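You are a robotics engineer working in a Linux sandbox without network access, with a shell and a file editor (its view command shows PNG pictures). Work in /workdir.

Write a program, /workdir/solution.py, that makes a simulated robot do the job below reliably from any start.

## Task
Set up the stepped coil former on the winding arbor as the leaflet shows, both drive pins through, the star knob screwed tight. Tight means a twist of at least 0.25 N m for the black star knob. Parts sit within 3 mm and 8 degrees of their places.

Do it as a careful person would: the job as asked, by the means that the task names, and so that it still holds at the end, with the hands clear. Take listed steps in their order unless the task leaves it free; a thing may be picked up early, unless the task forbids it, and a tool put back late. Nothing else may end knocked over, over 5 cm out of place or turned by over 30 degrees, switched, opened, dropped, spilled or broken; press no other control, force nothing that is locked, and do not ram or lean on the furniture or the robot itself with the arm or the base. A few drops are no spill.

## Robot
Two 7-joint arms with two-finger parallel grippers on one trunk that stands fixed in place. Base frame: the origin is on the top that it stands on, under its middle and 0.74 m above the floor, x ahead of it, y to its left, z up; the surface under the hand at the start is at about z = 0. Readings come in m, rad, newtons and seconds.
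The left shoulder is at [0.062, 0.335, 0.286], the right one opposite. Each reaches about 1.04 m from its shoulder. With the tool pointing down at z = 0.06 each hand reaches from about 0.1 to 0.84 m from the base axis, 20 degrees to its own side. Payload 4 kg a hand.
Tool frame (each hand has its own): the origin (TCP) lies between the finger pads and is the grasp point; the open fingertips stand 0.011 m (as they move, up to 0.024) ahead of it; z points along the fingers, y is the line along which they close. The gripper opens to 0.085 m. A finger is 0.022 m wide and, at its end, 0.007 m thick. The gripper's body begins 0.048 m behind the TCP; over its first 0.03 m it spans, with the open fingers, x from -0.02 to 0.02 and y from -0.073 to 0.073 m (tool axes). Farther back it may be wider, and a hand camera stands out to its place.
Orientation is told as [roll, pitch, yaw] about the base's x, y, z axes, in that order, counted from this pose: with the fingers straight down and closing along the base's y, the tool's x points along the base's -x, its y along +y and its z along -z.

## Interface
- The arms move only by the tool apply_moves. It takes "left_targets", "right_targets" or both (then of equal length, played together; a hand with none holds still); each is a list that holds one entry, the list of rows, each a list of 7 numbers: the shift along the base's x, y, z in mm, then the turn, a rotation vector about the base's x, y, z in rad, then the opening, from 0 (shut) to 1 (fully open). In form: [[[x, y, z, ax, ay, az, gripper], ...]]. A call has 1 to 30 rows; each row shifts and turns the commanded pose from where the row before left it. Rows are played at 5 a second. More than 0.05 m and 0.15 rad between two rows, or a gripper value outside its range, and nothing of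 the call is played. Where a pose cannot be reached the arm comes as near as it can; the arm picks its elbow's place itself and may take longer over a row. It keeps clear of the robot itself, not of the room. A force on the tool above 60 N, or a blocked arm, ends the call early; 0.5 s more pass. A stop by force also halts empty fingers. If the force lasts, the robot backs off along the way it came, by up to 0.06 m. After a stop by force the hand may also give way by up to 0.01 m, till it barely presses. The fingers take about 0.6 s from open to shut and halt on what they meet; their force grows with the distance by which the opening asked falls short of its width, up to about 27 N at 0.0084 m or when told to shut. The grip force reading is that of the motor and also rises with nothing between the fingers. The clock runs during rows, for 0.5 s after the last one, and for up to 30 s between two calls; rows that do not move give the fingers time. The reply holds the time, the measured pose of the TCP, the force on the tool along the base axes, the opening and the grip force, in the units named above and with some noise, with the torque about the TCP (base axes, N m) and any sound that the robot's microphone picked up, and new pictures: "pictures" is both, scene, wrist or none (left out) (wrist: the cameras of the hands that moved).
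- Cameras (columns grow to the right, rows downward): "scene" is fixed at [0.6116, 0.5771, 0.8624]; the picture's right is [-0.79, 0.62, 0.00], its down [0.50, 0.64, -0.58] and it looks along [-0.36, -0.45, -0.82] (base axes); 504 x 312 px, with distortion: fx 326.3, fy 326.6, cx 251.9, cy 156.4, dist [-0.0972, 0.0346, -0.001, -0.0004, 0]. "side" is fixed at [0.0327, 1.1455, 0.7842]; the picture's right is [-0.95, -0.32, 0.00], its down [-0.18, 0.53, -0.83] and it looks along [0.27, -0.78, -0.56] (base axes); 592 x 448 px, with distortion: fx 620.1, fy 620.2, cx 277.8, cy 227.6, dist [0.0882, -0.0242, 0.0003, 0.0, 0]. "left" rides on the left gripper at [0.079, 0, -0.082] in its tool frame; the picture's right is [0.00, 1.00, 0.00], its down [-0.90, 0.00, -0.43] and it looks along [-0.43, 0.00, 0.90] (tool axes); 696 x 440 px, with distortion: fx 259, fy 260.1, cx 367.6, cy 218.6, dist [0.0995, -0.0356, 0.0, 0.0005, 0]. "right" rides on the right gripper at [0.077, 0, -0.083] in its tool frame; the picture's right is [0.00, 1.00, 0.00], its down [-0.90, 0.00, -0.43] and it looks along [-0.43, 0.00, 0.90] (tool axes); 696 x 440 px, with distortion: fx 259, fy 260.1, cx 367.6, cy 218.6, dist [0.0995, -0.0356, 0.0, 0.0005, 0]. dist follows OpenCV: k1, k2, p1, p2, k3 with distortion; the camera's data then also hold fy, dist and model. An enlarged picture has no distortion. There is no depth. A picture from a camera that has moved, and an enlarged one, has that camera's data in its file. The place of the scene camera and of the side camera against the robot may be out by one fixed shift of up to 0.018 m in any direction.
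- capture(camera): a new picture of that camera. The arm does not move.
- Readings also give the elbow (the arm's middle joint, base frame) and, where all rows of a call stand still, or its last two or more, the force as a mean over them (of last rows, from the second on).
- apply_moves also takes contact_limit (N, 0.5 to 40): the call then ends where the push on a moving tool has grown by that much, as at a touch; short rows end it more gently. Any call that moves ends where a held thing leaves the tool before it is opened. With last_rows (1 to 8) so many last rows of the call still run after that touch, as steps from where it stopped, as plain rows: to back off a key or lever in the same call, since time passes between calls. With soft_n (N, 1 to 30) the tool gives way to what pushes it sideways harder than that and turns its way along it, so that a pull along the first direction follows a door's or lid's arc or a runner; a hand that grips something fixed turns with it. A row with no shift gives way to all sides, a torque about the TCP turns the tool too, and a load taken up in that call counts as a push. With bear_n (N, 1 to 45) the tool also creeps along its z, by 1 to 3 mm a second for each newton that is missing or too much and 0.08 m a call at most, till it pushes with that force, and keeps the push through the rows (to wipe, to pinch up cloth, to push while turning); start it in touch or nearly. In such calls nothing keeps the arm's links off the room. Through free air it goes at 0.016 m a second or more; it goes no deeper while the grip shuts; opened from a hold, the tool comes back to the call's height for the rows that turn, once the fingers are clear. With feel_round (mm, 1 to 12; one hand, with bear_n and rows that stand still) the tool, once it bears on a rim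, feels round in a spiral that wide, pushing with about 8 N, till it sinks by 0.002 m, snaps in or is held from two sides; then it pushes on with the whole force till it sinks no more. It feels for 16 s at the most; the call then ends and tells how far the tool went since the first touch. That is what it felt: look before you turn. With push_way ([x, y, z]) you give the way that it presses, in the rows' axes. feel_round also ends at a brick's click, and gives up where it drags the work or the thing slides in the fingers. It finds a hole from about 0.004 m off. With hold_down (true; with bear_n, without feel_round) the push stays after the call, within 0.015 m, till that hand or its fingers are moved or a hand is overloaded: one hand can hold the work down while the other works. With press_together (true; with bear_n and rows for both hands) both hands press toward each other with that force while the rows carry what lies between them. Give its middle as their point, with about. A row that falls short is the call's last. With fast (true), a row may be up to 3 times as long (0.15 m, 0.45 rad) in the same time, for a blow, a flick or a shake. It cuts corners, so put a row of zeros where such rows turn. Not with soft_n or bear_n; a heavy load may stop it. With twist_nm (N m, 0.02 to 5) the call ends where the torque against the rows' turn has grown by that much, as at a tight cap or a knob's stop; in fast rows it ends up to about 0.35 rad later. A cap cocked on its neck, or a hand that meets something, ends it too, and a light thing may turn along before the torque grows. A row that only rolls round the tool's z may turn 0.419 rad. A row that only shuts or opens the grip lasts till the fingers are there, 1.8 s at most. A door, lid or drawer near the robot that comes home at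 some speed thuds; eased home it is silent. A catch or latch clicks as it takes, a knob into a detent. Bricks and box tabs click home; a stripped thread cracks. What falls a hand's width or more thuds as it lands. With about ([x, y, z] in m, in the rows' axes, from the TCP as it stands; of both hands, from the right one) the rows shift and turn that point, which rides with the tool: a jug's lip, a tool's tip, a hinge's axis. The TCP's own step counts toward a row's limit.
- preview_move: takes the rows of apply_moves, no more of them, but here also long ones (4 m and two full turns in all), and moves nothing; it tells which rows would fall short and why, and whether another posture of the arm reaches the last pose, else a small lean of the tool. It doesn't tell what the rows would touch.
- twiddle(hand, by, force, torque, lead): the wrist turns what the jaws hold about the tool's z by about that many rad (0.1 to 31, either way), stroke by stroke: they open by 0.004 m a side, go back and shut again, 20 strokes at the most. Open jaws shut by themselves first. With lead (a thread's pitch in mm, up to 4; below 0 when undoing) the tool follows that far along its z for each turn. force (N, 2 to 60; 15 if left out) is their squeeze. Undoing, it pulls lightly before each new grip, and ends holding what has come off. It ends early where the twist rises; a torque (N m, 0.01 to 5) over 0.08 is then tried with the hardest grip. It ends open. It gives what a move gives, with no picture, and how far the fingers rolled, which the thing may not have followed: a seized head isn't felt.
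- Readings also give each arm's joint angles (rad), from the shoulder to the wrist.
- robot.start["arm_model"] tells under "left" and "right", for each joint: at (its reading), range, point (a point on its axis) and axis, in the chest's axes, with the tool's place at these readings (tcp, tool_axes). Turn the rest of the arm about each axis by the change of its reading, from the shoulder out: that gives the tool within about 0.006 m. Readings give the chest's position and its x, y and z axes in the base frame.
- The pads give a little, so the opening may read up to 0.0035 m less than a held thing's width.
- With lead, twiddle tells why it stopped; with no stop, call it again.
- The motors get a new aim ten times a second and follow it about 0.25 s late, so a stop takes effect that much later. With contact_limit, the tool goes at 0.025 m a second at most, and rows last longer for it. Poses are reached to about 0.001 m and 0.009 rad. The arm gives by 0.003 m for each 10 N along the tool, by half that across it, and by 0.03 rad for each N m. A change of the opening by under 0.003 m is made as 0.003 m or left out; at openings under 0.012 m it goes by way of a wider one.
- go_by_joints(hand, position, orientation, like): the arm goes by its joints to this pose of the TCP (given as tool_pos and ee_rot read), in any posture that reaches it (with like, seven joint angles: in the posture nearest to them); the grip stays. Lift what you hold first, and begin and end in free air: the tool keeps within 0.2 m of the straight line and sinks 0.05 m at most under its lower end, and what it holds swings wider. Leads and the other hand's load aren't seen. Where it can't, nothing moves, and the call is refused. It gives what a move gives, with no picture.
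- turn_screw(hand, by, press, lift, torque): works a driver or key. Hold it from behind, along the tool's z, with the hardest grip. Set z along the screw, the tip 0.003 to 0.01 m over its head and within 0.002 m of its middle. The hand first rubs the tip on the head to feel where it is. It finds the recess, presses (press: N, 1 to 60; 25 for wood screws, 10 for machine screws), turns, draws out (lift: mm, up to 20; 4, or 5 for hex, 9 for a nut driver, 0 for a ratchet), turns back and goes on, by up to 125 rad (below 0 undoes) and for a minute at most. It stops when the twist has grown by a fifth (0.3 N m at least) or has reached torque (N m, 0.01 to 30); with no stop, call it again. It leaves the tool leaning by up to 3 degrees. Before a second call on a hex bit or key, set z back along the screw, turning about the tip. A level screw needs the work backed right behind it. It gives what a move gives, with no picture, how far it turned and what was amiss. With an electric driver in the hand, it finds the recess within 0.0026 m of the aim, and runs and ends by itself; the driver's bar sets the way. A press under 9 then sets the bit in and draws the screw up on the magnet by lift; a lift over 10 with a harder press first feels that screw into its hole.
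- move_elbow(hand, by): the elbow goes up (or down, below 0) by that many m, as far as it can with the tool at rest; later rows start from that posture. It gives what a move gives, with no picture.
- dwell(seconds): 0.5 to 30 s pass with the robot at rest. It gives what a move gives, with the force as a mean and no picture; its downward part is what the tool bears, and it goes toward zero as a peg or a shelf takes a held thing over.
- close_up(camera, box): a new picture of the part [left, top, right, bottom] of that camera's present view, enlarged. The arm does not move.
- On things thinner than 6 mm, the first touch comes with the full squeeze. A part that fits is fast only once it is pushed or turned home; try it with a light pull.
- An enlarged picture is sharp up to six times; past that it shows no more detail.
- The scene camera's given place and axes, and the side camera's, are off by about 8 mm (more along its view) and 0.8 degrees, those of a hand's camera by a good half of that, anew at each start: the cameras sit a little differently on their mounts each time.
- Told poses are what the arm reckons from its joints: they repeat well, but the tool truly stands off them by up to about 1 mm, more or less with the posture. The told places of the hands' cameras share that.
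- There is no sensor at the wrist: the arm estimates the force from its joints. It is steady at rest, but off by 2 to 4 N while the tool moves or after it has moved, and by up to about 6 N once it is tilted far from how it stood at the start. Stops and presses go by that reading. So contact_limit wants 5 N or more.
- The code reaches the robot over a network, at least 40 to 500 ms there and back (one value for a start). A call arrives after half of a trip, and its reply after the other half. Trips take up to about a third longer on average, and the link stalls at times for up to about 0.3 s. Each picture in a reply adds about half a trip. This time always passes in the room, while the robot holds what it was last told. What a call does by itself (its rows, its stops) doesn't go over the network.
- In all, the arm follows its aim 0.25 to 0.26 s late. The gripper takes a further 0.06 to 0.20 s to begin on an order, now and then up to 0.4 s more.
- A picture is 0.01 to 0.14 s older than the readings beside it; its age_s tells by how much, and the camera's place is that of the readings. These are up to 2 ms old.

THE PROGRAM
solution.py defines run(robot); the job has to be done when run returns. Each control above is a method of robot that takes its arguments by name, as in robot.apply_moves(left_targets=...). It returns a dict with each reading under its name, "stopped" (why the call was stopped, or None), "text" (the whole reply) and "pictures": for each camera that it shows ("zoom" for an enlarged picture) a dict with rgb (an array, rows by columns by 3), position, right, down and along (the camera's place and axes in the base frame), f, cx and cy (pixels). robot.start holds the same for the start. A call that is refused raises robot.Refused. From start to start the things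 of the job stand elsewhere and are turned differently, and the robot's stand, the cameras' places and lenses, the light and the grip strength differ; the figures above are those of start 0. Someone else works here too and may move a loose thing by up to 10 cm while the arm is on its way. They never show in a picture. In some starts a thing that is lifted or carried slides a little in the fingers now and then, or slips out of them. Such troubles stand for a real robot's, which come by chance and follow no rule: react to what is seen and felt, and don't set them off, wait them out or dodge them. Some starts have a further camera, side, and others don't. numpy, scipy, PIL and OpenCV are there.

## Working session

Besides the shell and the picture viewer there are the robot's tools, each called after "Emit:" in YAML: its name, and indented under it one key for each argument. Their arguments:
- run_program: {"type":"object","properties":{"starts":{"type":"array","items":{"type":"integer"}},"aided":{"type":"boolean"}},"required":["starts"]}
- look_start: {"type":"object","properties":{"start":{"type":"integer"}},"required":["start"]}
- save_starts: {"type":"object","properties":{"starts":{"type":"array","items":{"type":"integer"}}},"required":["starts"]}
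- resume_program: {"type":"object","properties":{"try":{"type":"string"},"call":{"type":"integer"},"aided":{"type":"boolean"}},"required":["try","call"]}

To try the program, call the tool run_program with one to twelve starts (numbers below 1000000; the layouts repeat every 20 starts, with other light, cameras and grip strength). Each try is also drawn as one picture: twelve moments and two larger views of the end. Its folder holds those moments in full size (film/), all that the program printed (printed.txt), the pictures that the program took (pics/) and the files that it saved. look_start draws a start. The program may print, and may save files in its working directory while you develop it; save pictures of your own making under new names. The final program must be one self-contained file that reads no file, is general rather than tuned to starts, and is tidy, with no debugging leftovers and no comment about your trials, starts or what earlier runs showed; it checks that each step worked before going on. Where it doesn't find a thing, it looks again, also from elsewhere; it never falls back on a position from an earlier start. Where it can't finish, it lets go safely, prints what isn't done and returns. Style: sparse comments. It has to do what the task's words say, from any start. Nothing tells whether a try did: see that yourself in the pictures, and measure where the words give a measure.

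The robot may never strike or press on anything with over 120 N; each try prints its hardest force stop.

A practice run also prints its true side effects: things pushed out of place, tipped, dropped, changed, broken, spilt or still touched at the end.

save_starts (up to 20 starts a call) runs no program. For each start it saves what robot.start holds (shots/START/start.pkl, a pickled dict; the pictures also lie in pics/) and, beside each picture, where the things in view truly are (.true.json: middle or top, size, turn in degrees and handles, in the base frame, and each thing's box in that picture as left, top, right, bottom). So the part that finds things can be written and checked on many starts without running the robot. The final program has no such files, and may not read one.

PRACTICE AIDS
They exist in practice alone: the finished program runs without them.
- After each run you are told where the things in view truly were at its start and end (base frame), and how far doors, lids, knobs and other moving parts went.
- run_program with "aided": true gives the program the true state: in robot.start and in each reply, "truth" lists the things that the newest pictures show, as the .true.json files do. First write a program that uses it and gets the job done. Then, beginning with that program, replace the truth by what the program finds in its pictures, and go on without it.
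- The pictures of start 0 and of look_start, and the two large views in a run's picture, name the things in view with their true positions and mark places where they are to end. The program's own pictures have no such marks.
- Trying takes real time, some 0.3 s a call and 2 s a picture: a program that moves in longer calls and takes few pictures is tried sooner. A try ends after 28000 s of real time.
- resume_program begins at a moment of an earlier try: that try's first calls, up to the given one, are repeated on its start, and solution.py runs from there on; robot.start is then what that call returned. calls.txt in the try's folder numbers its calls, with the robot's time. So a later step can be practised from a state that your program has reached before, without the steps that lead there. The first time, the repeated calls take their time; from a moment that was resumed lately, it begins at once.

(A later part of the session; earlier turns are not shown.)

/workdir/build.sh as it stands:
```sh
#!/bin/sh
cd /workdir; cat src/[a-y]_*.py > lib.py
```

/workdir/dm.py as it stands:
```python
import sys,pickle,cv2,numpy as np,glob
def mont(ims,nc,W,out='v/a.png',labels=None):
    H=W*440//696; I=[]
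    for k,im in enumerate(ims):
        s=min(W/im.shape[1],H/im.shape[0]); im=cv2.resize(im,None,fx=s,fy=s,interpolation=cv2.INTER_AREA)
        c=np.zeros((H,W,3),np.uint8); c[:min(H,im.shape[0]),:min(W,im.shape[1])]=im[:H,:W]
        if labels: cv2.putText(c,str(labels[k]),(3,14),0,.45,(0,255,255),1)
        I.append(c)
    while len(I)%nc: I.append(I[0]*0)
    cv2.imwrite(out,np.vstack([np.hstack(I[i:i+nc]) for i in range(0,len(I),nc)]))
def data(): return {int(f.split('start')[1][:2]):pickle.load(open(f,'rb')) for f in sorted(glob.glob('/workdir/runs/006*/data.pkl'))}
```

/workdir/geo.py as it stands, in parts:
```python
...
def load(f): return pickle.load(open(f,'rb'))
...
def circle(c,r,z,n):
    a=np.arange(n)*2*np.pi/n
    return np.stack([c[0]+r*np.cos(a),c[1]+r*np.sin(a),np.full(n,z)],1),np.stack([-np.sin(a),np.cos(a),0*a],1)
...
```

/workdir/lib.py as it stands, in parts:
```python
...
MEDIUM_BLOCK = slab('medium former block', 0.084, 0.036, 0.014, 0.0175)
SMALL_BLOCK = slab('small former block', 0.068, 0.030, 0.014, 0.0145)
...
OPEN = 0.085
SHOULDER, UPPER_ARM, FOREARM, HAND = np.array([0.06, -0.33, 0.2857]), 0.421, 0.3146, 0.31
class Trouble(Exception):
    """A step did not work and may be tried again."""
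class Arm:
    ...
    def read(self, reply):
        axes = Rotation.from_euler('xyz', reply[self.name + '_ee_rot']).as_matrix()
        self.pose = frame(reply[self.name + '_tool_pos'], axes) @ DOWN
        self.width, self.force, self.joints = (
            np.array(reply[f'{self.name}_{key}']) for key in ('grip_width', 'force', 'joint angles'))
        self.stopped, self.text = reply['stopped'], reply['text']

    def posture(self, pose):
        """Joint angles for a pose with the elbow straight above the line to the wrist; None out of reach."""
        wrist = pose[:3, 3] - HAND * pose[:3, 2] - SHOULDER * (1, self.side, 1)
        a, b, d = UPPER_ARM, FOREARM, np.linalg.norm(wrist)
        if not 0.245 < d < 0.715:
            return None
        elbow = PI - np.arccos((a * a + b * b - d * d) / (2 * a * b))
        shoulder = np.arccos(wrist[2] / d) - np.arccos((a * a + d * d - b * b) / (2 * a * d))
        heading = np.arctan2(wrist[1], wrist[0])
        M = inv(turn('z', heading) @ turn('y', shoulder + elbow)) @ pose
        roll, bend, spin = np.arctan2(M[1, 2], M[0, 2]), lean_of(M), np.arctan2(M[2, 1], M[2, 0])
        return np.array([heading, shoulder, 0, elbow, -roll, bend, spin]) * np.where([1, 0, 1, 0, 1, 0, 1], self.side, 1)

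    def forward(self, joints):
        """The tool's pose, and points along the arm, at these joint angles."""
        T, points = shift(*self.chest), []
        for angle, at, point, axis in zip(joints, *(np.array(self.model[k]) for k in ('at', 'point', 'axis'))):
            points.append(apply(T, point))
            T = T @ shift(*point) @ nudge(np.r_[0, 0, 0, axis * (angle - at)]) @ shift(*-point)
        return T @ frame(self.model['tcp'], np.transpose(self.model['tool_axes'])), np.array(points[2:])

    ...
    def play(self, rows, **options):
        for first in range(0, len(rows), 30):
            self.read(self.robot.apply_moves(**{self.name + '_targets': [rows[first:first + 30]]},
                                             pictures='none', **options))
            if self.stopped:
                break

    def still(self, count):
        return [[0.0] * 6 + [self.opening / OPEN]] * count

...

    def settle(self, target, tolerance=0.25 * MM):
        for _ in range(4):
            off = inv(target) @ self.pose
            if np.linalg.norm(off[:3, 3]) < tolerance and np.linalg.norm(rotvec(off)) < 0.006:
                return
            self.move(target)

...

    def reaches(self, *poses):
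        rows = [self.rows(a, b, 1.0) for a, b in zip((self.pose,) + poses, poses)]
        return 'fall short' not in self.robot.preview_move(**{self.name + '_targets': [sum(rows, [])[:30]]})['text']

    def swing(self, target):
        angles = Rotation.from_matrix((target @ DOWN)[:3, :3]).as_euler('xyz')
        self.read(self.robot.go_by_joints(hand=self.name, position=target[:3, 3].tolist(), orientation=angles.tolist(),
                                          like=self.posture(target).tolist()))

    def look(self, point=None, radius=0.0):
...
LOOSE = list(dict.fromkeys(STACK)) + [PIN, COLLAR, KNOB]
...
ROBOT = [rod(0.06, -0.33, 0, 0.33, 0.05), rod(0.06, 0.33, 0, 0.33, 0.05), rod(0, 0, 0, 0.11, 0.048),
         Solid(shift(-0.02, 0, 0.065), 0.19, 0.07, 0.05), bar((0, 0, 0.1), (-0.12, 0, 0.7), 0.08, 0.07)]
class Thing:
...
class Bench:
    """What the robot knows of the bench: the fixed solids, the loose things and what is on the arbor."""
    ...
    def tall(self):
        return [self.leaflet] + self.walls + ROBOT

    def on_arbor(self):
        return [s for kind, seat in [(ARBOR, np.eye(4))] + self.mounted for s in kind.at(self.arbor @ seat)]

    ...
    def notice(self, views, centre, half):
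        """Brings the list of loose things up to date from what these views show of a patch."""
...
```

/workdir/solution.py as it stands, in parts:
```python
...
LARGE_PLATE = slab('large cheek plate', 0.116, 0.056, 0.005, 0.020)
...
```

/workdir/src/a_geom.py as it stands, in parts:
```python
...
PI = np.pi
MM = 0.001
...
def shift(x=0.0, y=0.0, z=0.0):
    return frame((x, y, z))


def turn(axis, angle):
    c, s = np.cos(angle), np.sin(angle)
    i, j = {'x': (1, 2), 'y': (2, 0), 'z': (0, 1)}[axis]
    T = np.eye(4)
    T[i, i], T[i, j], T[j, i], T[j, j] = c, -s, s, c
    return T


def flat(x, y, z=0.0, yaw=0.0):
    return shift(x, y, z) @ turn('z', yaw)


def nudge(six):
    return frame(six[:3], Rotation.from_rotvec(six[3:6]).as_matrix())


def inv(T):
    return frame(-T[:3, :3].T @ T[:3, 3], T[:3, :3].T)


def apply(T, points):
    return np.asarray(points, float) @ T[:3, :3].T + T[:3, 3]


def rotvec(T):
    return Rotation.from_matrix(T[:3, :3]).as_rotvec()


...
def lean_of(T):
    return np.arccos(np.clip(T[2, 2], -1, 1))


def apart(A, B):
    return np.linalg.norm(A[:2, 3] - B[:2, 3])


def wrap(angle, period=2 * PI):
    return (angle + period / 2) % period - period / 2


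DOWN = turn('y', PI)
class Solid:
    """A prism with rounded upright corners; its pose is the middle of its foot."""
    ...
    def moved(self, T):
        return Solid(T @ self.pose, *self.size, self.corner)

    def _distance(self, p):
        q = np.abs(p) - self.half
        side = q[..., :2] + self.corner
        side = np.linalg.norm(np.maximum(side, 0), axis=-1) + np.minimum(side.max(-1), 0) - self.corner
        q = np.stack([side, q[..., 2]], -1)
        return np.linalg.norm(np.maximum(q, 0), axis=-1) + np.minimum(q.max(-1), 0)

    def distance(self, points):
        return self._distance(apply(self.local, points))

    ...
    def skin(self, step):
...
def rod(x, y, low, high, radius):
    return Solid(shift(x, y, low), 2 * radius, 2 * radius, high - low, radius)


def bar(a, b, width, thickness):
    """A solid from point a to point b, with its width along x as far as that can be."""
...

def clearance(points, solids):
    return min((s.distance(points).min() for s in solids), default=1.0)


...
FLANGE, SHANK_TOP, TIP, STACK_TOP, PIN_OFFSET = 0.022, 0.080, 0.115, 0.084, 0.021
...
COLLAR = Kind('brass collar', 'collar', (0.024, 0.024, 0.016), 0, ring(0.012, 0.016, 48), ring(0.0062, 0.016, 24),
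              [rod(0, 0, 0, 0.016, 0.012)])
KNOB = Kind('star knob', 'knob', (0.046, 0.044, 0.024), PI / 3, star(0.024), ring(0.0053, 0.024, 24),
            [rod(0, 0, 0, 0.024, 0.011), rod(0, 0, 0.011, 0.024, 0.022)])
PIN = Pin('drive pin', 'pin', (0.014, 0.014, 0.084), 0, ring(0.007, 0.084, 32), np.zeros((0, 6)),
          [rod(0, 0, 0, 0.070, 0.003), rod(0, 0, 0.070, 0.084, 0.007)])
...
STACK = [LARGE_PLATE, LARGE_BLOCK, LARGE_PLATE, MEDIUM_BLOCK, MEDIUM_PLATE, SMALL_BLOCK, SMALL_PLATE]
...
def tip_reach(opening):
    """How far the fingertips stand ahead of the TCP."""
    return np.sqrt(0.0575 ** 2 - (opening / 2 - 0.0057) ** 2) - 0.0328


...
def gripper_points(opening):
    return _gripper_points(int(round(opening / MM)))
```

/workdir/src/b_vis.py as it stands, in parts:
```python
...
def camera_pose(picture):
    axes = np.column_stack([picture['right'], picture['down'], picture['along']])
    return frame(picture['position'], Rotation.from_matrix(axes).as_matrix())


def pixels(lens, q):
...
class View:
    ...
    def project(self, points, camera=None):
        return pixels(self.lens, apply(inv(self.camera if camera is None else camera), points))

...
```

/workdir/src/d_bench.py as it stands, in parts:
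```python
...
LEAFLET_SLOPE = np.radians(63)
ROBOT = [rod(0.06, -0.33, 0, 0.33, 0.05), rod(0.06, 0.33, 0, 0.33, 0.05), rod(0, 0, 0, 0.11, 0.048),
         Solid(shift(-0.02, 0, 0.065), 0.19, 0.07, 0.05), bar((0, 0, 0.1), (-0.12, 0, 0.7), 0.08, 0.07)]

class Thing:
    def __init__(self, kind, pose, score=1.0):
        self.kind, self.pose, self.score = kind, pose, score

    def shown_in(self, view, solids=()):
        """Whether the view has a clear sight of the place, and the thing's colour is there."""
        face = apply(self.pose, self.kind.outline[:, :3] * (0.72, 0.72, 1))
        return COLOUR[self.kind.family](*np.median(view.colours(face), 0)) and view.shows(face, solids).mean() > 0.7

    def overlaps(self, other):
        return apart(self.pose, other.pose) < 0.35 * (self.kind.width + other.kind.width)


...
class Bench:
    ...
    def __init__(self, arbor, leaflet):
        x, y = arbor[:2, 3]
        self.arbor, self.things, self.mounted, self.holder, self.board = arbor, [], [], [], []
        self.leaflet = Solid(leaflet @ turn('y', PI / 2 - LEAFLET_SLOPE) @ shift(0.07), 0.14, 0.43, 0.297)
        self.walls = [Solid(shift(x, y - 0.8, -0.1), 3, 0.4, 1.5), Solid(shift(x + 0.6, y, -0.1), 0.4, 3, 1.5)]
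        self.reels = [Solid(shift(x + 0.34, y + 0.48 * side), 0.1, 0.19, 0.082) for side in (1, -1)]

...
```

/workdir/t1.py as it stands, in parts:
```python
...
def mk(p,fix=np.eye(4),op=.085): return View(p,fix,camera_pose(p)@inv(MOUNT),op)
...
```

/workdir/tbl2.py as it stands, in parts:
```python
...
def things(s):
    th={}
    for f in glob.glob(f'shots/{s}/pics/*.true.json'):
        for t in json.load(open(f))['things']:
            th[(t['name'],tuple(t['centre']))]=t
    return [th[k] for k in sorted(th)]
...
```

```bash
cd /workdir && python - <<'E'
s=open('src/c_arm.py').read()
a=s.index('    def posture('); b=s.index('    def forward(')
s=s[:a]+'''    def posture(self, pose):
        """Joint angles for a pose with the elbow straight above the line to the wrist; None out of reach."""
        wrist = pose[:3, 3] - HAND * pose[:3, 2] - SHOULDER * (1, self.side, 1)
        a, b, d = UPPER_ARM, FOREARM, np.linalg.norm(wrist)
        if not 0.248 < d < 0.715:
            return None
        elbow = PI - np.arccos((a * a + b * b - d * d) / (2 * a * b))
        shoulder = np.arccos(wrist[2] / d) - np.arccos((a * a + d * d - b * b) / (2 * a * d))
        heading = np.arctan2(wrist[1], wrist[0])
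        M = inv(turn('z', heading) @ turn('y', shoulder + elbow)) @ pose
        roll, bend, spin = np.arctan2(M[1, 2], M[0, 2]), lean_of(M), np.arctan2(M[2, 1], M[2, 0])
        if abs(roll) > 2:
            roll, bend, spin = wrap(roll + PI), -bend, wrap(spin + PI)
        if abs(bend) > 1.98 or abs(spin) > 2.85:
            return None
        s = self.side
        return np.array([s * heading, shoulder, 0, elbow, -s * roll, bend, s * spin])

'''+s[b:]
s=s.replace('''    def settle(self''','''    def creep(self, *legs, limit=8):
        """Goes through (pose, metres a row) legs, and stops at a touch."""
        starts = [self.pose] + [pose for pose, _ in legs]
        rows = [row for start, (pose, step) in zip(starts, legs) for row in self.rows(start, pose, step)]
        self.play(rows + self.still(1), contact_limit=limit)

    def settle(self''')
s=s.replace("def settle(self, target, tolerance=0.25 * MM):\n        for _ in range(4):","def settle(self, target, tolerance=0.35 * MM):\n        for _ in range(3):")
s=s.replace('''        rows = [self.rows(a, b, 1.0) for a, b in zip((self.pose,) + poses, poses)]
        return 'fall short' not in self.robot.preview_move(**{self.name + '_targets': [sum(rows, [])[:30]]})['text']
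''','''        rows = self.rows(self.pose, target, 0.04)[:30]
        return 'fall short' not in self.robot.preview_move(**{self.name + '_targets': [rows]})['text']
''').replace("def reaches(self, *poses)","def reaches(self, target)")
s=s.replace('''        self.read(self.robot.go_by_joints(hand=self.name, position=target[:3, 3].tolist(), orientation=angles.tolist(),
                                          like=self.posture(target).tolist()))
''','''        joints = self.posture(target)
        try:
            self.read(self.robot.go_by_joints(hand=self.name, position=target[:3, 3].tolist(), orientation=angles.tolist(),
                                              like=(self.joints if joints is None else joints).tolist()))
        except self.robot.Refused as refusal:
            raise Trouble(f'the {self.name} arm cannot get there ({refusal})')
''')
open('src/c_arm.py','w').write(s)
s=open('src/a_geom.py').read()
s=s.replace('''def clearance(points, solids):
    return min((s.distance(points).min() for s in solids), default=1.0)
''','''def clearance(points, solids, enough=0.06):
    middle = points.mean(0)
    spread = np.linalg.norm(points - middle, axis=1).max()
    return min([enough] + [s.distance(points).min() for s in solids if s.distance(middle) < spread + enough])
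''')
s=s.replace('''def nudge(six)''','''def at_height(T, z):
    return shift(z=z - T[2, 3]) @ T


def nudge(six)''')
open('src/a_geom.py','w').write(s)
E
cat > src/e_plan.py <<'E'


# ---------------------------------------------------------------- choosing a grip

# Height of the fingertips' lowest corner over the thing's foot.
GRIP_DEPTH = {'plate': -0.0025, 'block': 0.002, 'collar': 0.003, 'knob': 0.008, 'pin': 0.0725}
TILTS = (0, 0.12, 0.24, 0.33, 0.42, 0.52, 0.62, -0.2, -0.33, -0.45, -0.58)
OFFSETS = {'plate': (0, 0.007, -0.007), 'block': (0, 0.007, -0.007, 0.015, -0.015)}
PARK = {'right': flat(0.36, -0.36, 0.48, -PI / 2) @ DOWN, 'left': flat(0.28, 0.58, 0.45, PI / 2) @ DOWN}
CARRY = 0.21


class Grip:
    """A way to hold a thing: tool is the tool's pose in the thing's frame, once that is turned by spin."""

    def __init__(self, arm, kind, spin, tilt, offset, gap, floor):
        self.arm, self.kind, self.spin, self.tilt, self.offset, self.gap = arm, kind, spin, tilt, offset, gap
        low = max(GRIP_DEPTH[kind.family], floor) + 0.011 * abs(np.sin(tilt))
        self.tool = shift(offset, 0, low) @ turn('y', tilt) @ DOWN @ shift(z=-tip_reach(kind.width))
        self.cost = (abs(tilt) * (2 if tilt < 0 else 1) + 25 * abs(offset) + 30 * (0.02 - gap)
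                     + 0.3 * (kind not in STACK and arm.name == 'left'))

    def on(self, pose):
        return pose @ turn('z', self.spin) @ self.tool

    def like(self, pose, other):
        return np.linalg.norm(rotvec(inv(self.on(pose)) @ other)) < 0.1


def aloft(pose, kind=None):
    return at_height(pose, CARRY + 0.07 * (kind is PIN))


class Planner:
    def __init__(self, arms, bench):
        self.arms, self.bench, self.shunned = arms, bench, []

    def strain(self, arm, pose, kind):
        """How awkward it is to come down to a pose; inf where the arm cannot."""
        postures = [arm.posture(p) for p in (pose, aloft(pose, kind))]
        if any(q is None for q in postures) or abs(postures[0][6] - postures[1][6]) > 1.3:
            return np.inf
        spin, elbow = max(abs(q[6]) for q in postures), postures[0][3]
        return 0.05 * spin + max(0, spin - 2.2) + max(0, elbow - 2.35) * 2 + max(0, 1.0 - elbow)

    def crowding(self, arm, pose, openings, solids):
        """How tight it is round the hand and arm at a pose; inf where they would touch something."""
        points = apply(pose, np.vstack([gripper_points(o) for o in openings]))
        idle = PARK['left' if arm.name == 'right' else 'right']
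        joints = arm.forward(arm.posture(pose))[1]
        links = np.linspace(joints[:-1], joints[1:], 4).reshape(-1, 3)
        room = min(clearance(points, solids),
                   clearance(points, self.bench.tall() + [rod(*idle[:2, 3], idle[2, 3] - 0.03, 1, 0.11)]) - 0.012,
                   clearance(links, self.bench.walls + [self.bench.leaflet], 0.1) - 0.06)
        return np.inf if room < 0.0015 else 90 * max(0, 0.009 - room)

    def placing(self, grip, tool, goal, solids):
        """The cost of bringing a held thing to a goal, and the better of its two ways round there."""
        best = np.inf, None
        for way in (goal, goal @ turn('z', PI)):
            cost = self.strain(grip.arm, way @ tool, grip.kind)
            if cost < best[0]:
                cost += self.crowding(grip.arm, shift(z=0.005) @ way @ tool, [grip.kind.width + 0.01], solids)
                best = min(best, (cost, way), key=lambda option: option[0])
        return best

    def round_seat(self, thing=None):
        """What the hand must miss at the arbor; the stack is lowered, since the fingers may touch it."""
        bench = self.bench
        stack = bench.on_arbor()
        lowered = [s.moved(shift(z=-0.006)) for s in stack]
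        return ([s for s in bench.solids(thing) if s.pose[2, 3] < 0.2 and s not in stack and apart(s.pose, bench.arbor) > 0.03]
                + lowered + [rod(0, 0, 0, TIP + 0.005, 0.005).moved(bench.arbor)])

    def grips(self, thing):
        kind = thing.kind
        floor = 0.001 - thing.pose[2, 3]
        spins = np.arange(0, 6.2, kind.period or PI / 6)
        for arm, spin, tilt, offset, gap in itertools.product(
                self.arms, spins, TILTS, OFFSETS.get(kind.family, (0,)), (0.02, 0.011)):
            grip = Grip(arm, kind, spin, tilt, offset, gap, floor)
            if not any(arm is a and grip.like(thing.pose, pose) for a, pose in self.shunned):
                yield grip

    def choose(self, thing, goal=None, near=None):
        """The best grip on a thing, if there is a goal one that also serves there. near: an arm that is at hand."""
        options = []
        for grip in self.grips(thing):
            if goal is not None and grip.kind is KNOB and (grip.tilt or grip.arm.name == 'left'):
                continue
            pose = grip.on(thing.pose)
            cost = grip.cost + self.strain(grip.arm, pose, grip.kind)
            if near:
                cost += 0.3 * min(1, np.linalg.norm(rotvec(inv(near.pose) @ pose))) + 0.5 * (grip.arm is not near)
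            options.append((cost, grip))
        solids, round_seat = self.bench.solids(thing), self.round_seat(thing)
        best, at_goal = (np.inf, None), {}
        for cost, grip in sorted(options, key=lambda option: option[0]):
            if cost >= best[0]:
                break
            key = grip.arm.name, grip.tilt, grip.offset
            if goal is not None and key not in at_goal:
                at_goal[key] = self.placing(grip, grip.tool, goal, round_seat)[0]
            cost += at_goal.get(key, 0)
            if cost < best[0]:
                openings = [grip.kind.width, min(OPEN, grip.kind.width + grip.gap)]
                cost += self.crowding(grip.arm, grip.on(thing.pose), openings, solids)
                best = min(best, (cost, grip), key=lambda option: option[0])
        return best[1]

    def free_spot(self, grip, tool):
        """A clear place on the bench, easy for this arm, where it can set down what it holds."""
        solids, spots = self.bench.solids(), []
        shoulder = SHOULDER[:2] * (1, grip.arm.side)
        for x, y in itertools.product(np.arange(0.16, 0.52, 0.02), np.arange(-0.44, 0.44, 0.02)):
            reach = np.linalg.norm((x, y) - shoulder)
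            if 0.29 < reach < 0.55:
                room = clearance(np.array([[x, y, 0.004]]), solids, 0.11)
                if room > grip.kind.length / 2 + 0.012:
                    spots.append((0.1 * abs(reach - 0.38) - room, flat(x, y, 0, np.arctan2(y - shoulder[1], x - shoulder[0]))))
        for _, spot in sorted(spots, key=lambda option: option[0])[:40]:
            for yaw in (0, 0.8, -0.8, PI / 2):
                cost, way = self.placing(grip, tool, spot @ turn('z', yaw), solids)
                if cost < 0.5:
                    return way
        return None
E
sh build.sh; cat > t7.py <<'E'
from lib import *
import pickle,types,json,glob,time,sys
np.set_printoptions(precision=3,suppress=True,linewidth=170)
def world(s):
    st=pickle.load(open(f'shots/{s}/start.pkl','rb')); T={}
    for f in glob.glob(f'shots/{s}/**/*.true.json',recursive=True):
        for t in json.load(open(f))['things']: T[t['name'],tuple(t['centre'])]=t
    T=list(T.values()); rob=types.SimpleNamespace(start=st); arms=[Arm(rob,'right'),Arm(rob,'left')]
    tp=lambda t: flat(*t['centre'][:2],max(0,t['foot_top_z'][0]),np.radians(t['yaw']))
    g=lambda n:[t for t in T if n in t['name']]
    t=g('leaflet')[0]; b=Bench(tp(g('arbor')[0]),flat(*t['centre'][:2],0,np.radians(t['yaw']+90))@shift(-.0965))
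    b.things=[Thing(k,tp(t)) for k in LOOSE for t in g(k.name)]
    b.notice([],np.zeros(2),(0,0))
    return arms,b
def steps():
    z=FLANGE
    for k in STACK: yield k,shift(z=z); z+=k.height
    for s in (1,-1): yield PIN,shift(s*.021,0,.014)
    yield COLLAR,shift(z=.084); yield KNOB,shift(z=.1)
if __name__=='__main__':
  for s in range(20):
    arms,b=world(s); P=Planner(arms,b); o=[]; t0=time.time()
    for k,seat in steps():
        t=min((t for t in b.things if t.kind is k),key=lambda t:apart(t.pose,b.arbor))
        g=P.choose(t,b.arbor@seat); m=''
        if g is None:
            g=P.choose(t); m='*'
            if g:
                b.things.remove(t); sp=P.free_spot(g,g.tool); t=Thing(k,sp); b.things.append(t); m+=str(sp[:2,3])+('ok' if P.choose(t,b.arbor@seat) else 'BAD')
        o.append('NONE' if g is None else f'{g.arm.name[0]}{g.tilt:g}'+(f'@{g.offset*1e3:g}' if g.offset else '')+('n' if g.gap<.02 else '')+m)
        b.things.remove(t); b.mounted.append((k,seat))
    print(s,' '.join(o),round(time.time()-t0,1))
E
python t7.py
```

```text
0 r0.42@7 r-0.45 r0.52 r0.24 l0 NONE l0 r0 r0 r0 l0*[ 0.18 -0.04]ok 11.4
1 r0.42@7 l-0.45 r0.42@7 r0 r0.33 r0 r0 r0 r0 l0 r0 2.5
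2 r0.33@7 l0.33@15 r0.42@7 l0.52@7 r0.24 r0 r0 r0 r0 r0 r0 4.0
3 l-0.45@-7 r-0.45 l-0.45@-7 r-0.33 r0 r0 l0 r0 r0 r0 l0*[0.44 0.34]BAD 3.4
4 r0.42@7 r-0.45 r0.52 r0 l0 r0 l0 r0 r0 r0 l-0.2*[ 0.2  -0.02]ok 3.5
5 r0.33@7 l0.52 r0.42@7 r0 r0 r0 l0 r0 r0 r0 r0 3.7
6 r0.42@7 l0.42@7 r0.42@7 r0 r0.12 r0 r0 r0 r0 r0 l0*[ 0.2  -0.02]ok 3.0
7 r0.33@7 l0.33@15 r0.42@7 r0 r0.12 l0 r0 r0 r0 l-0.2 r0 5.0
8 r0.42@7 r0.33@15 r0.42@7 NONE l0 r0 r0 r0 r0 r0 r0 15.0
9 r0.33@7 l0.24@15 r0.42@7 r0 r0 l0 r0 r0 r0 r0 r0 5.2
10 r0.33@7 l0.42@7 r0.42@7 l0.24 l0 r0 r0 r0 r0 r0 r0 3.6
11 r0.42@7 l0.42@7 l-0.45@-7 l0.24 r0.33 l0 l0 r0 r0 r0 l0.12*[ 0.2  -0.02]ok 3.6
12 r0.42@7 l0.42@7 r0.42@7 l0.24 r0 l0 l0 r0 r0 r0 r0 3.9
13 r0.42@7 l0.33@15 r0.42@7 l0 r0.24 r0 r0 r0 r0 l0 r0 2.8
14 r0.33@7 r0.24@15 r0.42@7 r-0.2 r0 r0 l0 r0 r0 r0 r0 3.4
15 r0.42@7 r0.33@15 r0.42@7 l0.33 r0 r0 l0 r0 r0 r0 r0 3.7
16 r0.33@7 l0.52 r0.42@7 r0 r0 l0 r0 r0 r0 l0 r0 3.7
17 r0.42@7 l0.42@7 r0.52 r-0.33 l0 r0 l0 r0 r0 l-0.2 r0 3.3
18 l-0.45@-7 r0.24@15 l-0.45@-7 l0.24 r0 r0 l0 r0 r0 r0 l0*[0.18 0.  ]ok 4.9
19 l-0.45@-7 r0.24@15 r0.33@7 l-0.2 r0 r-0.58@7 r0 r0 r0 l0 r0 5.4
```

```bash
cd /workdir && cat > t8.py <<'E'
from t7 import *
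def why(P,arm,pose,openings,solids):
    q=arm.posture(pose)
    if q is None: return 'unreach'
    pts=apply(pose,np.vstack([gripper_points(o) for o in openings]))
    d=[(s.distance(pts).min(),s) for s in solids]; d,s=min(d,key=lambda x:x[0])
    j=arm.forward(q)[1]; links=np.linspace(j[:-1],j[1:],4).reshape(-1,3)
    return f'{d*1e3:.1f} {np.round(s.size,3)} at tool {apply(inv(pose),pts[s.distance(pts).argmin()])} tall {clearance(pts,P.bench.tall())*1e3:.0f} links {clearance(links,P.bench.walls+[P.bench.leaflet],.1)*1e3:.0f} q {q}'
if __name__=='__main__':
  for s in (1,3):
    arms,b=world(s); P=Planner(arms,b)
    for tilt,off in ((.24,.007),(.33,0),(.33,.007),(.42,0),(.42,.007)):
        g=Grip(arms[0],LARGE_PLATE,0,tilt,off,.02,-1); pose=b.arbor@shift(z=.022)@g.tool
        print(s,tilt,off,P.strain(arms[0],pose,g.kind),why(P,arms[0],shift(z=.005)@pose,[.066],P.round_seat()), arms[0].posture(aloft(pose)))
E
python t8.py
```

```text
1 0.24 0.007 0.0622888628334395 -1.2 [0.01  0.01  0.115] at tool [ 0.02   0.    -0.048] tall 58 links 100 q [ 0.83   0.618  0.     2.057 -0.52   0.329  1.222] [ 0.83   0.302  0.     1.865 -0.224  0.809  0.882]
1 0.33 0 0.08569777405040513 -1.8 [0.01  0.01  0.115] at tool [ 0.02   0.    -0.048] tall 57 links 100 q [ 0.791  0.618  0.     2.112 -0.938  0.286  1.67 ] [ 0.791  0.281  0.     1.926 -0.35   0.727  1.018]
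1 0.33 0.007 0.08787276161488862 5.2 [0.01  0.01  0.115] at tool [ 0.02   0.    -0.048] tall 56 links 100 q [ 0.778  0.613  0.     2.128 -0.965  0.285  1.711] [ 0.778  0.271  0.     1.941 -0.355  0.726  1.036]
1 0.42 0 0.16827932932004608 4.5 [0.01  0.01  0.115] at tool [ 0.02   0.    -0.048] tall 56 links 100 q [ 0.736  0.625  0.     2.178 -1.422  0.311  2.205] [ 0.736  0.258  0.     2.    -0.517  0.658  1.212]
1 0.42 0.007 0.20663902082337676 10.7 [0.088 0.088 0.022] at tool [-0.011  0.033  0.018] tall 54 links 100 q [ 0.721  0.62   0.     2.193 -1.443  0.314  2.241] [ 0.721  0.249  0.     2.013 -0.523  0.661  1.232]
3 0.24 0.007 0.11536996807749166 -1.2 [0.01  0.01  0.115] at tool [ 0.02   0.    -0.048] tall 60 links 100 q [ 0.477  0.52   0.     2.353 -0.944  0.264  2.008] [ 0.477  0.106  0.     2.126 -0.293  0.819  1.285]
3 0.33 0 0.5040986071305933 -1.8 [0.01  0.01  0.115] at tool [ 0.02   0.    -0.048] tall 60 links 100 q [ 0.41   0.537  0.     2.386 -1.31   0.313  2.438] [ 0.41   0.099  0.     2.166 -0.432  0.789  1.454]
3 0.33 0.007 0.5466558884198831 5.2 [0.01  0.01  0.115] at tool [ 0.02   0.    -0.048] tall 60 links 100 q [ 0.387  0.535  0.     2.395 -1.311  0.316  2.462] [ 0.387  0.093  0.     2.173 -0.434  0.795  1.477]
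3 0.42 0 0.8981181308517512 4.5 [0.01  0.01  0.115] at tool [ 0.02   0.    -0.048] tall 60 links 100 q [ 0.317  0.565  0.     2.423 -1.533  0.398  2.755] [ 0.317  0.097  0.     2.211 -0.581  0.784  1.661]
3 0.42 0.007 0.9264537377039659 10.7 [0.088 0.088 0.022] at tool [-0.011  0.033  0.018] tall 60 links 100 q [ 0.293  0.564  0.     2.429 -1.522  0.402  2.77 ] [ 0.293  0.093  0.     2.217 -0.58   0.793  1.683]
```

```bash
cd /workdir && python - <<'E'
s=open('src/c_arm.py').read()
s=s.replace('''        if abs(bend) > 1.98 or abs(spin) > 2.85:
            return None
''','')
open('src/c_arm.py','w').write(s)
s=open('src/e_plan.py').read()
a=s.index('        postures = [arm'); b=s.index('    def crowding')
s=s[:a]+'''        low, high = arm.posture(pose), arm.posture(aloft(pose, kind))
        if low is None or high is None or abs(high[5]) > 1.95:
            return np.inf
        spin = max(abs(high[6]), abs(high[6] + 0.4 * wrap(low[6] - high[6], PI)))
        if spin > 2.8:
            return np.inf
        return 0.05 * spin + max(0, spin - 2.3) + 2 * max(0, low[3] - 2.42) + max(0, 1.0 - low[3])

'''+s[b:]
s=s.replace("25 * abs(offset) + 30","15 * abs(offset) + 1200 * offset ** 2 + 30")
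s=s.replace("TIP + 0.005, 0.005)","TIP + 0.005, 0.003)")
open('src/e_plan.py','w').write(s)
E
sh build.sh; python t7.py; cat > t9.py <<'E'
from t8 import *
for s,k in ((0,SMALL_BLOCK),(8,MEDIUM_BLOCK)):
    arms,b=world(s); P=Planner(arms,b); t=[t for t in b.things if t.kind is k][0]
    for g in P.grips(t):
        if g.offset==0 and g.gap<.02 and g.tilt in(0,.33,-.33) and P.strain(g.arm,g.on(t.pose),k)<9: print(s,g.arm.name,round(g.spin,1),g.tilt,why(P,g.arm,g.on(t.pose),[k.width,k.width+g.gap],b.solids(t))[:110])
E
python t9.py
```

```text
0 r0.52 r-0.45 r0.52 r0.24 l0 NONE l0 r0 r0 r0 l0*[ 0.18 -0.04]ok 15.9
1 r0.52 r0.42@7 r0.52 r0 r0.33 r0 r0 r0 r0 l0 r0 3.5
2 r0.52 l0.52 r0.52 l0.62 r0.24 r0 r0 r0 r0 r0 r0 4.1
3 r0.42@7 r0.42@7 r0.42@7 r-0.2 r0 r0 l0 r0 r0 r0 l0*[0.44 0.34]BAD 4.0
4 r0.52 r-0.45 l0.52 l0.24 l0 r0 l0 r0 r0 r0 l-0.2*[ 0.2  -0.02]ok 4.8
5 r0.52 l0.42@7 r0.52 r0 r0 r0 l0 r0 r0 r0 r0 4.3
6 r0.52 l0.52 r0.52 l0.24 r0.12 r0 r0 r0 r0 r0 l0*[ 0.2  -0.02]ok 4.0
7 r0.52 l0.52 r0.52 l0.24 l0 l0 r0 r0 r0 l0.42 r0 5.2
8 r0.52 r0.42@7 r0.52 NONE l0 r0 r0 r0 r0 r0 r0 14.1
9 r0.52 l0.24@15 r0.52 r0 r0 l0 r0 r0 r0 r0 r0 5.2
10 r0.52 l0.52 r0.52 l0.24 l0 r0 r0 r0 r0 r0 r0 3.6
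11 r0.52 l0.52 l0.42@7 l0.24 l0.12 l0 l0 r0 r0 r0 l0.12*[ 0.2  -0.02]ok 3.7
12 r0.52 l0.42@7 r0.52 l0.24 r0 l0 l0 r0 r0 r0 r0 4.2
13 r0.52 l0.52 r0.52 r0 r0.24 r0 r0 r0 r0 l0 r0 3.1
14 r0.52 r0.52 r0.52 r-0.2 r0 r0 l0 r0 r0 r0 r0 3.2
15 r0.52 r0.52 r0.52 l0.33 r0 r0 l0 r0 r0 r0 r0 3.5
16 r0.52 l0.52 r0.52 r0.24 r0 l0 r0 r0 r0 r0 r0 3.7
17 r0.52 l0.52 l0.52 r-0.2 l0 r0 l0 r0 r0 l-0.2 r0 3.4
18 r0.42@7 r0.42@7 r0.42@7 l0.24 r0 r0 l0 r0 r0 r0 l0*[0.18 0.  ]ok 4.2
19 r0.52 r0.52 r0.52 l-0.2 r0 r-0.58@7 r0 r0 r0 l0 r0 4.9
0 right 0.0 0 -22.9 [0.19 0.07 0.05] at tool [ 0.007  0.061 -0.064] tall -23 links 100 q [1.437 0.553 0.    2.386 0.    0.20
0 right 3.1 0 -22.9 [0.19 0.07 0.05] at tool [-0.007 -0.061 -0.064] tall -23 links 100 q [ 1.437  0.553  0.     2.386 -0.   
0 right 3.1 -0.33 -12.7 [0.19 0.07 0.05] at tool [-0.013 -0.059 -0.054] tall -13 links 100 q [ 1.275  0.676  0.     2.09  -0.218
0 left 0.0 0 -22.9 [0.19 0.07 0.05] at tool [ 0.007  0.061 -0.064] tall -23 links 100 q [1.471 0.641 0.    2.081 0.    0.42
0 left 0.0 0.33 -12.7 [0.19 0.07 0.05] at tool [ 0.013  0.059 -0.054] tall -13 links 100 q [ 1.216  0.622  0.     2.288 -1.332
0 left 0.0 -0.33 -17.4 [0.19 0.07 0.05] at tool [-0.014  0.059 -0.054] tall -17 links 100 q [1.646 0.769 0.    1.813 0.269 0.84
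0 left 3.1 0 -22.9 [0.19 0.07 0.05] at tool [-0.007 -0.061 -0.064] tall -23 links 100 q [ 1.471  0.641  0.     2.081 -0.   
0 left 3.1 0.33 -17.4 [0.19 0.07 0.05] at tool [ 0.014 -0.059 -0.054] tall -17 links 100 q [ 1.646  0.769  0.     1.813  0.269
0 left 3.1 -0.33 -12.7 [0.19 0.07 0.05] at tool [-0.013 -0.059 -0.054] tall -13 links 100 q [ 1.216  0.622  0.     2.288 -1.332
8 right 0.0 0 -4.3 [0.092 0.032 0.04 ] at tool [-0.008  0.036 -0.006] tall 25 links 100 q [ 0.445  0.777  0.     1.716 -0.  
8 right 0.0 0.33 -6.2 [0.014 0.014 0.014] at tool [ 0.014  0.048 -0.051] tall 25 links 100 q [ 0.632  0.88   0.     1.524  0.33
8 right 0.0 -0.33 -5.9 [0.014 0.014 0.014] at tool [ 0.007  0.049 -0.058] tall 23 links 100 q [ 0.224  0.764  0.     1.83  -0.62
8 right 3.1 0 -4.3 [0.092 0.032 0.04 ] at tool [ 0.008 -0.036 -0.006] tall 25 links 100 q [0.445 0.777 0.    1.716 0.    0.6
8 right 3.1 0.33 -5.9 [0.014 0.014 0.014] at tool [-0.007 -0.049 -0.058] tall 23 links 100 q [ 0.224  0.764  0.     1.83  -0.62
8 right 3.1 -0.33 -6.2 [0.014 0.014 0.014] at tool [-0.014 -0.048 -0.051] tall 25 links 100 q [0.632 0.88  0.    1.524 0.339 0.9
8 left 0.0 0 -4.3 [0.092 0.032 0.04 ] at tool [-0.008  0.036 -0.006] tall 25 links 100 q [0.8   1.033 0.    1.094 0.    1.0
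8 left 0.0 0.33 -6.2 [0.014 0.014 0.014] at tool [ 0.014  0.048 -0.051] tall 25 links 100 q [ 0.671  0.906  0.     1.458 -0.44
8 left 3.1 0 -4.3 [0.092 0.032 0.04 ] at tool [ 0.008 -0.036 -0.006] tall 25 links 100 q [ 0.8    1.033  0.     1.094 -0.  
8 left 3.1 -0.33 -6.2 [0.014 0.014 0.014] at tool [-0.014 -0.048 -0.051] tall 25 links 100 q [ 0.671  0.906  0.     1.458 -0.44
```

```bash
cd /workdir && python - <<'E'
from t1 import *
D=data(); FIX=pickle.load(open('fix.pkl','rb'))
ims=[]
import glob
for s in (23,25):
    v=mk(D[s]['s2'],FIX[s,'right']); im=cv2.resize(np.clip(v.rgb*1.6,0,255).astype(np.uint8)[:,:,::-1],None,fx=3,fy=3,interpolation=cv2.INTER_CUBIC)
    im2=im.copy()
    for so,c in zip(ROBOT[2:4],((0,255,0),(0,255,255))):
        P=so.skin(.01); P=P[(abs(apply(so.local,P)[:,2])>so.half[2]-1e-4)&(so._distance(apply(so.local,P)*(1.03,1.03,0))>0)]
        for u in v.project(P): cv2.circle(im2,(int(u[0]*3+1),int(u[1]*3+1)),1,c,-1)
    ims.append(im2[150:750,:650])
st=pickle.load(open('shots/0/start.pkl','rb')); p=st['pictures']['side']
u=pixels(p,apply(inv(camera_pose(p)),[0,0,.06])).astype(int); print(u)
ims.append(cv2.resize(p['rgb'][max(0,u[1]-60):u[1]+60,u[0]-70:u[0]+60,::-1],(650,600),interpolation=cv2.INTER_CUBIC))
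cv2.imwrite('v/a.png',np.hstack(ims))
E
```

```text
[470 224]
```

View /workdir/v/a.png

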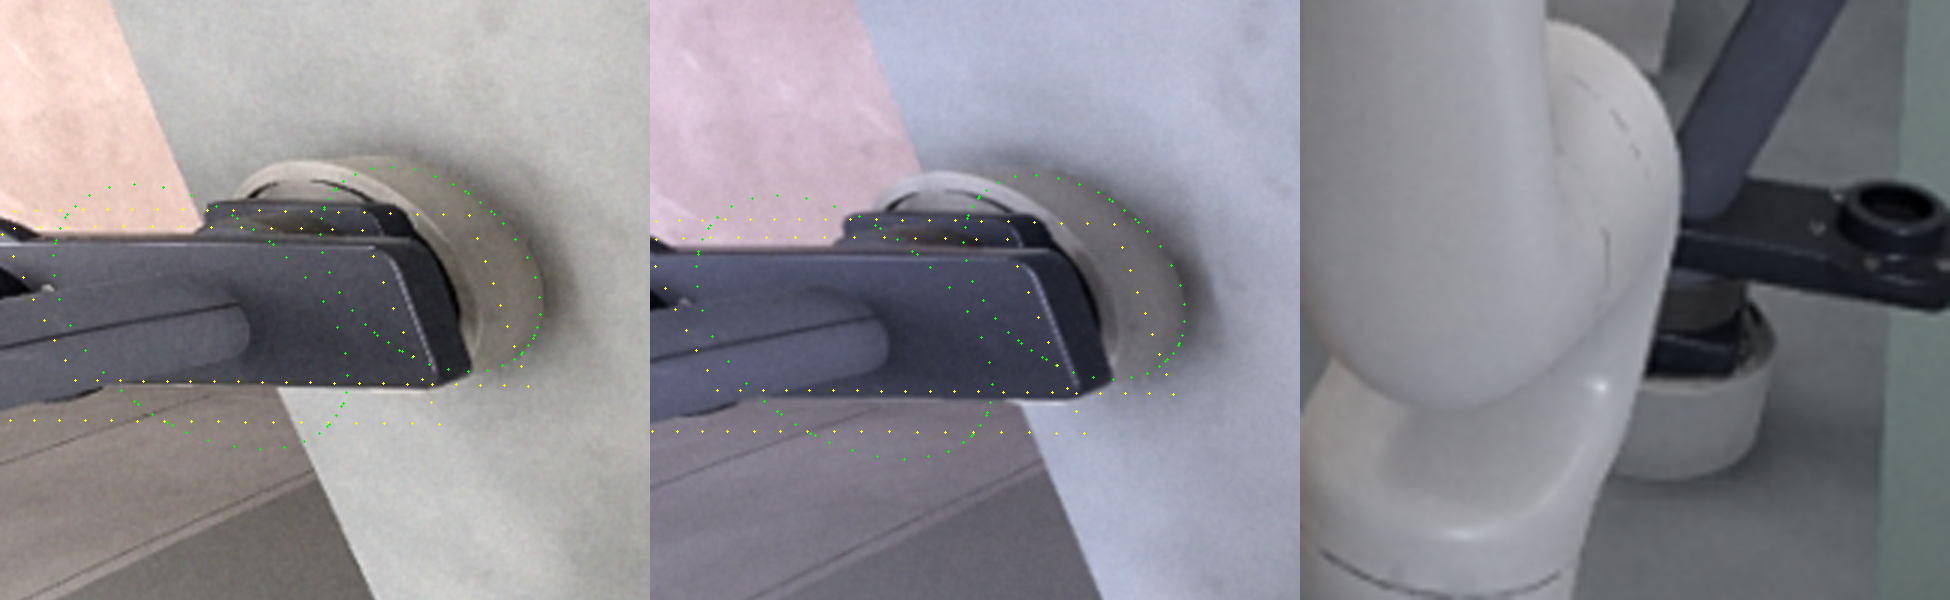

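```bash
cd /workdir && python - <<'E'
s=open('src/d_bench.py').read()
a=s.index('ROBOT = ['); b=s.index('class Thing')
s=s[:a]+'''ROBOT = [rod(0.06, -0.33, 0, 0.33, 0.05), rod(0.06, 0.33, 0, 0.33, 0.05), rod(0, 0, 0, 0.05, 0.048),
         rod(0, 0, 0, 0.09, 0.038), Solid(shift(-0.02, 0, 0.08), 0.19, 0.06, 0.03),
         bar((0.015, 0, 0.1), (-0.12, 0, 0.7), 0.05, 0.05)]


'''+s[b:]
s=s.replace("0.14, 0.43, 0.297)","0.14, 0.44, 0.297)").replace("@ shift(0.07), 0.14","@ shift(0.065), 0.14")
open('src/d_bench.py','w').write(s)
E
cat > src/e_plan.py <<'E'


# ---------------------------------------------------------------- choosing a grip

# Height of the fingertips' lowest corner over the thing's foot.
GRIP_DEPTH = {'plate': -0.0025, 'block': 0.002, 'collar': 0.003, 'knob': 0.008, 'pin': 0.0725}
TILTS = (0, 0.12, 0.24, 0.33, 0.42, 0.52, 0.62, -0.2, -0.33, -0.45, -0.58)
PARK = {'right': flat(0.36, -0.36, 0.48, -PI / 2) @ DOWN, 'left': flat(0.28, 0.58, 0.45, PI / 2) @ DOWN}
CARRY = 0.21


class Grip:
    """A way to hold a thing: tool is the tool's pose in the thing's frame, once that is turned by spin."""

    def __init__(self, arm, kind, spin, tilt, offset, gap, floor, lengthwise=False):
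        self.arm, self.kind, self.spin, self.tilt, self.offset = arm, kind, spin, tilt, offset
        self.width = kind.length if lengthwise else kind.width
        self.opening = self.width + gap
        low = max(GRIP_DEPTH[kind.family], floor) + 0.011 * abs(np.sin(tilt))
        self.tool = (turn('z', lengthwise * PI / 2) @ shift(offset, 0, low) @ turn('y', tilt) @ DOWN
                     @ shift(z=-tip_reach(self.width)))
        self.mounts = not lengthwise and abs(offset) < 0.016 and not (kind is KNOB and tilt)
        self.cost = (abs(tilt) * (2 if tilt < 0 else 1) + 15 * abs(offset) + 600 * offset ** 2
                     + 30 * (0.02 - gap) + 0.5 * lengthwise + 0.3 * (kind not in STACK and arm.name == 'left'))

    def on(self, pose):
        return pose @ turn('z', self.spin) @ self.tool


def aloft(pose, kind=None):
    return at_height(pose, CARRY + 0.07 * (kind is PIN))


def cheapest(options):
    return sorted(options, key=lambda option: option[0])


class Planner:
    def __init__(self, arms, bench):
        self.arms, self.bench, self.shunned = arms, bench, []

    def strain(self, arm, pose, kind):
        """How awkward it is to come down to a pose; inf where the arm cannot."""
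        low, high = arm.posture(pose), arm.posture(aloft(pose, kind))
        if low is None or high is None or abs(high[5]) > 1.95:
            return np.inf
        spin = max(abs(high[6]), abs(high[6] + 0.4 * wrap(low[6] - high[6], PI)))
        if spin > 2.8:
            return np.inf
        return 0.05 * spin + max(0, spin - 2.3) + 2 * max(0, low[3] - 2.42) + max(0, 1.0 - low[3])

    def crowding(self, arm, pose, openings, solids):
        """How tight it is round the hand and arm at a pose; inf where they would touch something."""
        points = apply(pose, np.vstack([gripper_points(o) for o in openings]))
        if clearance(points[::9], solids, 0.002) < 0.0015:
            return np.inf
        idle = PARK['left' if arm.name == 'right' else 'right']
        joints = arm.forward(arm.posture(pose))[1]
        links = np.linspace(joints[:-1], joints[1:], 4).reshape(-1, 3)
        room = min(clearance(points, solids, 0.01),
                   clearance(points, self.bench.tall() + [rod(*idle[:2, 3], idle[2, 3] - 0.03, 1, 0.11)], 0.02) - 0.008,
                   clearance(links, self.bench.walls + [self.bench.leaflet], 0.08) - 0.06)
        return np.inf if room < 0.0015 else 90 * max(0, 0.009 - room)

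    def placing(self, grip, tool, goal, solids):
        """The cost of bringing a held thing to a goal, and the better of its two ways round there."""
        best = np.inf, None
        shank = rod(0, 0, 0.06, TIP, 0.005).moved(self.bench.arbor)
        for way in (goal, goal @ turn('z', PI)):
            cost = self.strain(grip.arm, way @ tool, grip.kind)
            if cost < best[0] and shank.distance(apply(way @ tool, gripper_points(grip.width))).min() > 0.002:
                cost += self.crowding(grip.arm, shift(z=0.005) @ way @ tool, [min(OPEN, grip.width + 0.01)], solids)
                best = cheapest([best, (cost, way)])[0]
        return best

    def off_arbor(self, thing=None):
        return [s for s in self.bench.solids(thing) if apart(s.pose, self.bench.arbor) > 0.03]

    def grips(self, thing):
        kind, floor = thing.kind, 0.001 - thing.pose[2, 3]
        ways = [(0, False)]
        if kind in STACK:
            ways += [(0.007, False), (-0.007, False)]
        if kind.family == 'block':
            end = (kind.length - kind.width) / 2 + 0.005
            ways += [(x, False) for x in (0.015, -0.015, end, -end)] + [(0, True)]
        for arm, spin, tilt, (offset, lengthwise), gap in itertools.product(
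                self.arms, np.arange(0, 6.2, kind.period or PI / 6), TILTS, ways, (0.02, 0.012, 0.007)):
            grip = Grip(arm, kind, spin, tilt, offset, gap, floor, lengthwise)
            if grip.opening < OPEN and not any(
                    arm is a and angle_between(grip.on(thing.pose), pose) < 0.05 for a, pose in self.shunned):
                yield grip

    def choose(self, thing, goal=None, near=None):
        """The best grip on a thing; with a goal, one that also serves there. near: an arm that is at hand."""
        options = []
        for grip in self.grips(thing):
            if goal is None or grip.mounts:
                pose = grip.on(thing.pose)
                cost = grip.cost + self.strain(grip.arm, pose, grip.kind)
                if near:
                    cost += 0.3 * min(1, angle_between(near.pose, pose)) + 0.5 * (grip.arm is not near)
                options.append((cost, grip))
        solids, off_arbor = self.bench.solids(thing), self.off_arbor(thing)
        best, at_goal = (np.inf, None), {}
        for cost, grip in cheapest(options):
            if cost >= best[0]:
                break
            key = grip.arm.name, grip.tilt, grip.offset
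            if goal is not None and key not in at_goal:
                at_goal[key] = self.placing(grip, grip.tool, goal, off_arbor)[0]
            cost += at_goal.get(key, 0)
            if cost < best[0]:
                cost += self.crowding(grip.arm, grip.on(thing.pose), [grip.width, grip.opening], solids)
                best = cheapest([best, (cost, grip)])[0]
        return best[1]

    def free_spot(self, grip, tool):
        """A clear place on the bench, easy for this arm, where it can set down what it holds."""
        solids, spots = self.bench.solids(), []
        shoulder = SHOULDER[:2] * (1, grip.arm.side)
        for x, y in itertools.product(np.arange(0.16, 0.52, 0.02), np.arange(-0.44, 0.44, 0.02)):
            reach = np.linalg.norm((x, y) - shoulder)
            if 0.29 < reach < 0.55:
                room = clearance(np.array([[x, y, 0.004]]), solids, 0.11)
                if room > grip.kind.length / 2 + 0.012:
                    heading = np.arctan2(y - shoulder[1], x - shoulder[0])
                    spots.append((0.1 * abs(reach - 0.38) - room, flat(x, y, 0, heading)))
        for _, spot in cheapest(spots)[:40]:
            for yaw in (PI / 2, 0.8, -0.8, 0):
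                cost, way = self.placing(grip, tool, spot @ turn('z', yaw), solids)
                if cost < 0.6:
                    return way
        return None
E
python - <<'E'
s=open('/workdir/src/a_geom.py').read()
s=s.replace('''def wrap(''','''def angle_between(A, B):
    return np.arccos(np.clip((np.sum(A[:3, :3] * B[:3, :3]) - 1) / 2, -1, 1))


def wrap(''',1)
open('/workdir/src/a_geom.py','w').write(s)
s=open('/workdir/t7.py').read()
s=s.replace("('n' if g.gap<.02 else '')","(f'n{(g.opening-g.width)*1e3:.0f}' if g.opening-g.width<.019 else '')+('L' if g.width!=k.width else '')")
open('/workdir/t7.py','w').write(s)
E
sh build.sh; python t7.py
```

```text
0 r0.42 r-0.2@-15 l0.42 r0 l0 l0.62@15 l0 r0 r0 r0 l0 4.4
1 r0.42 r0.42 r0.42 r0 r0.33 r0 r0 r0 r0 l0 r0 1.5
2 r0.42 l0.42 r0.42 l0.52 r0.24 r0n12 r0 r0 r0 r0 r0 2.2
3 r0.42 r0.33@7 r0.42 r-0.2 r0 r0 l0 r0 r0 r0 l0 1.5
4 r0.42 r-0.2@-15 l0.42 r0 l0 r0 l0 r0 r0 r0 l0 2.1
5 l0.42 l0.42 r0.42 r0 r0 r0 l0 r0 r0 r0 r0 1.9
6 r0.42 l0.42 r0.42 r0 r0.12 r0 r0 r0 r0 r0 l0 1.6
7 r0.42 l0.42 r0.42 r0 l0 l0 r0 r0 r0 l0.42 r0 2.3
8 r0.42 r0.42 r0.42 NONE l0 r0 r0 r0 r0 r0 r0 5.3
9 r0.42 l0.24@15 r0.42 r0 r0 l0 r0 r0 r0 r0 r0 2.3
10 r0.42 l0.42 r0.42 l0 l0 r0 r0 r0 r0 r0 r0 1.9
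11 r0.42 l0.42 l0.42 l0 l0.12 l0 l0 r0 r0 r0 l0 1.6
12 r0.42 l0.42 r0.42 l0.24 r0 l0 l0 r0 r0 r0 r0 2.0
13 r0.42 l0.42 r0.42 r0 r0.24 r0 r0 r0 r0 l0 r0 1.6
14 r0.42 r0.42 r0.42 r0 r0 r0 l0 r0 r0 r0 r0 1.5
15 r0.42 r0.42 r0.42 r0 r0 r0 l0 r0 r0 r0 r0 1.6
16 r0.42 l0.42 r0.42 r0 r0 l0 r0 r0 r0 r0 r0 1.8
17 r0.42 l0.42 l0.42 r-0.2 l0 r0 l0 r0 r0 l-0.2 r0 2.0
18 r0.42 r0.42 r0.42 l0 r0 r0 l0 r0 r0 r0 l0 1.6
19 r0.42 r0.42 r0.42 l0 r0 r-0.58 r0 r0 r0 l0 r0 2.1
```

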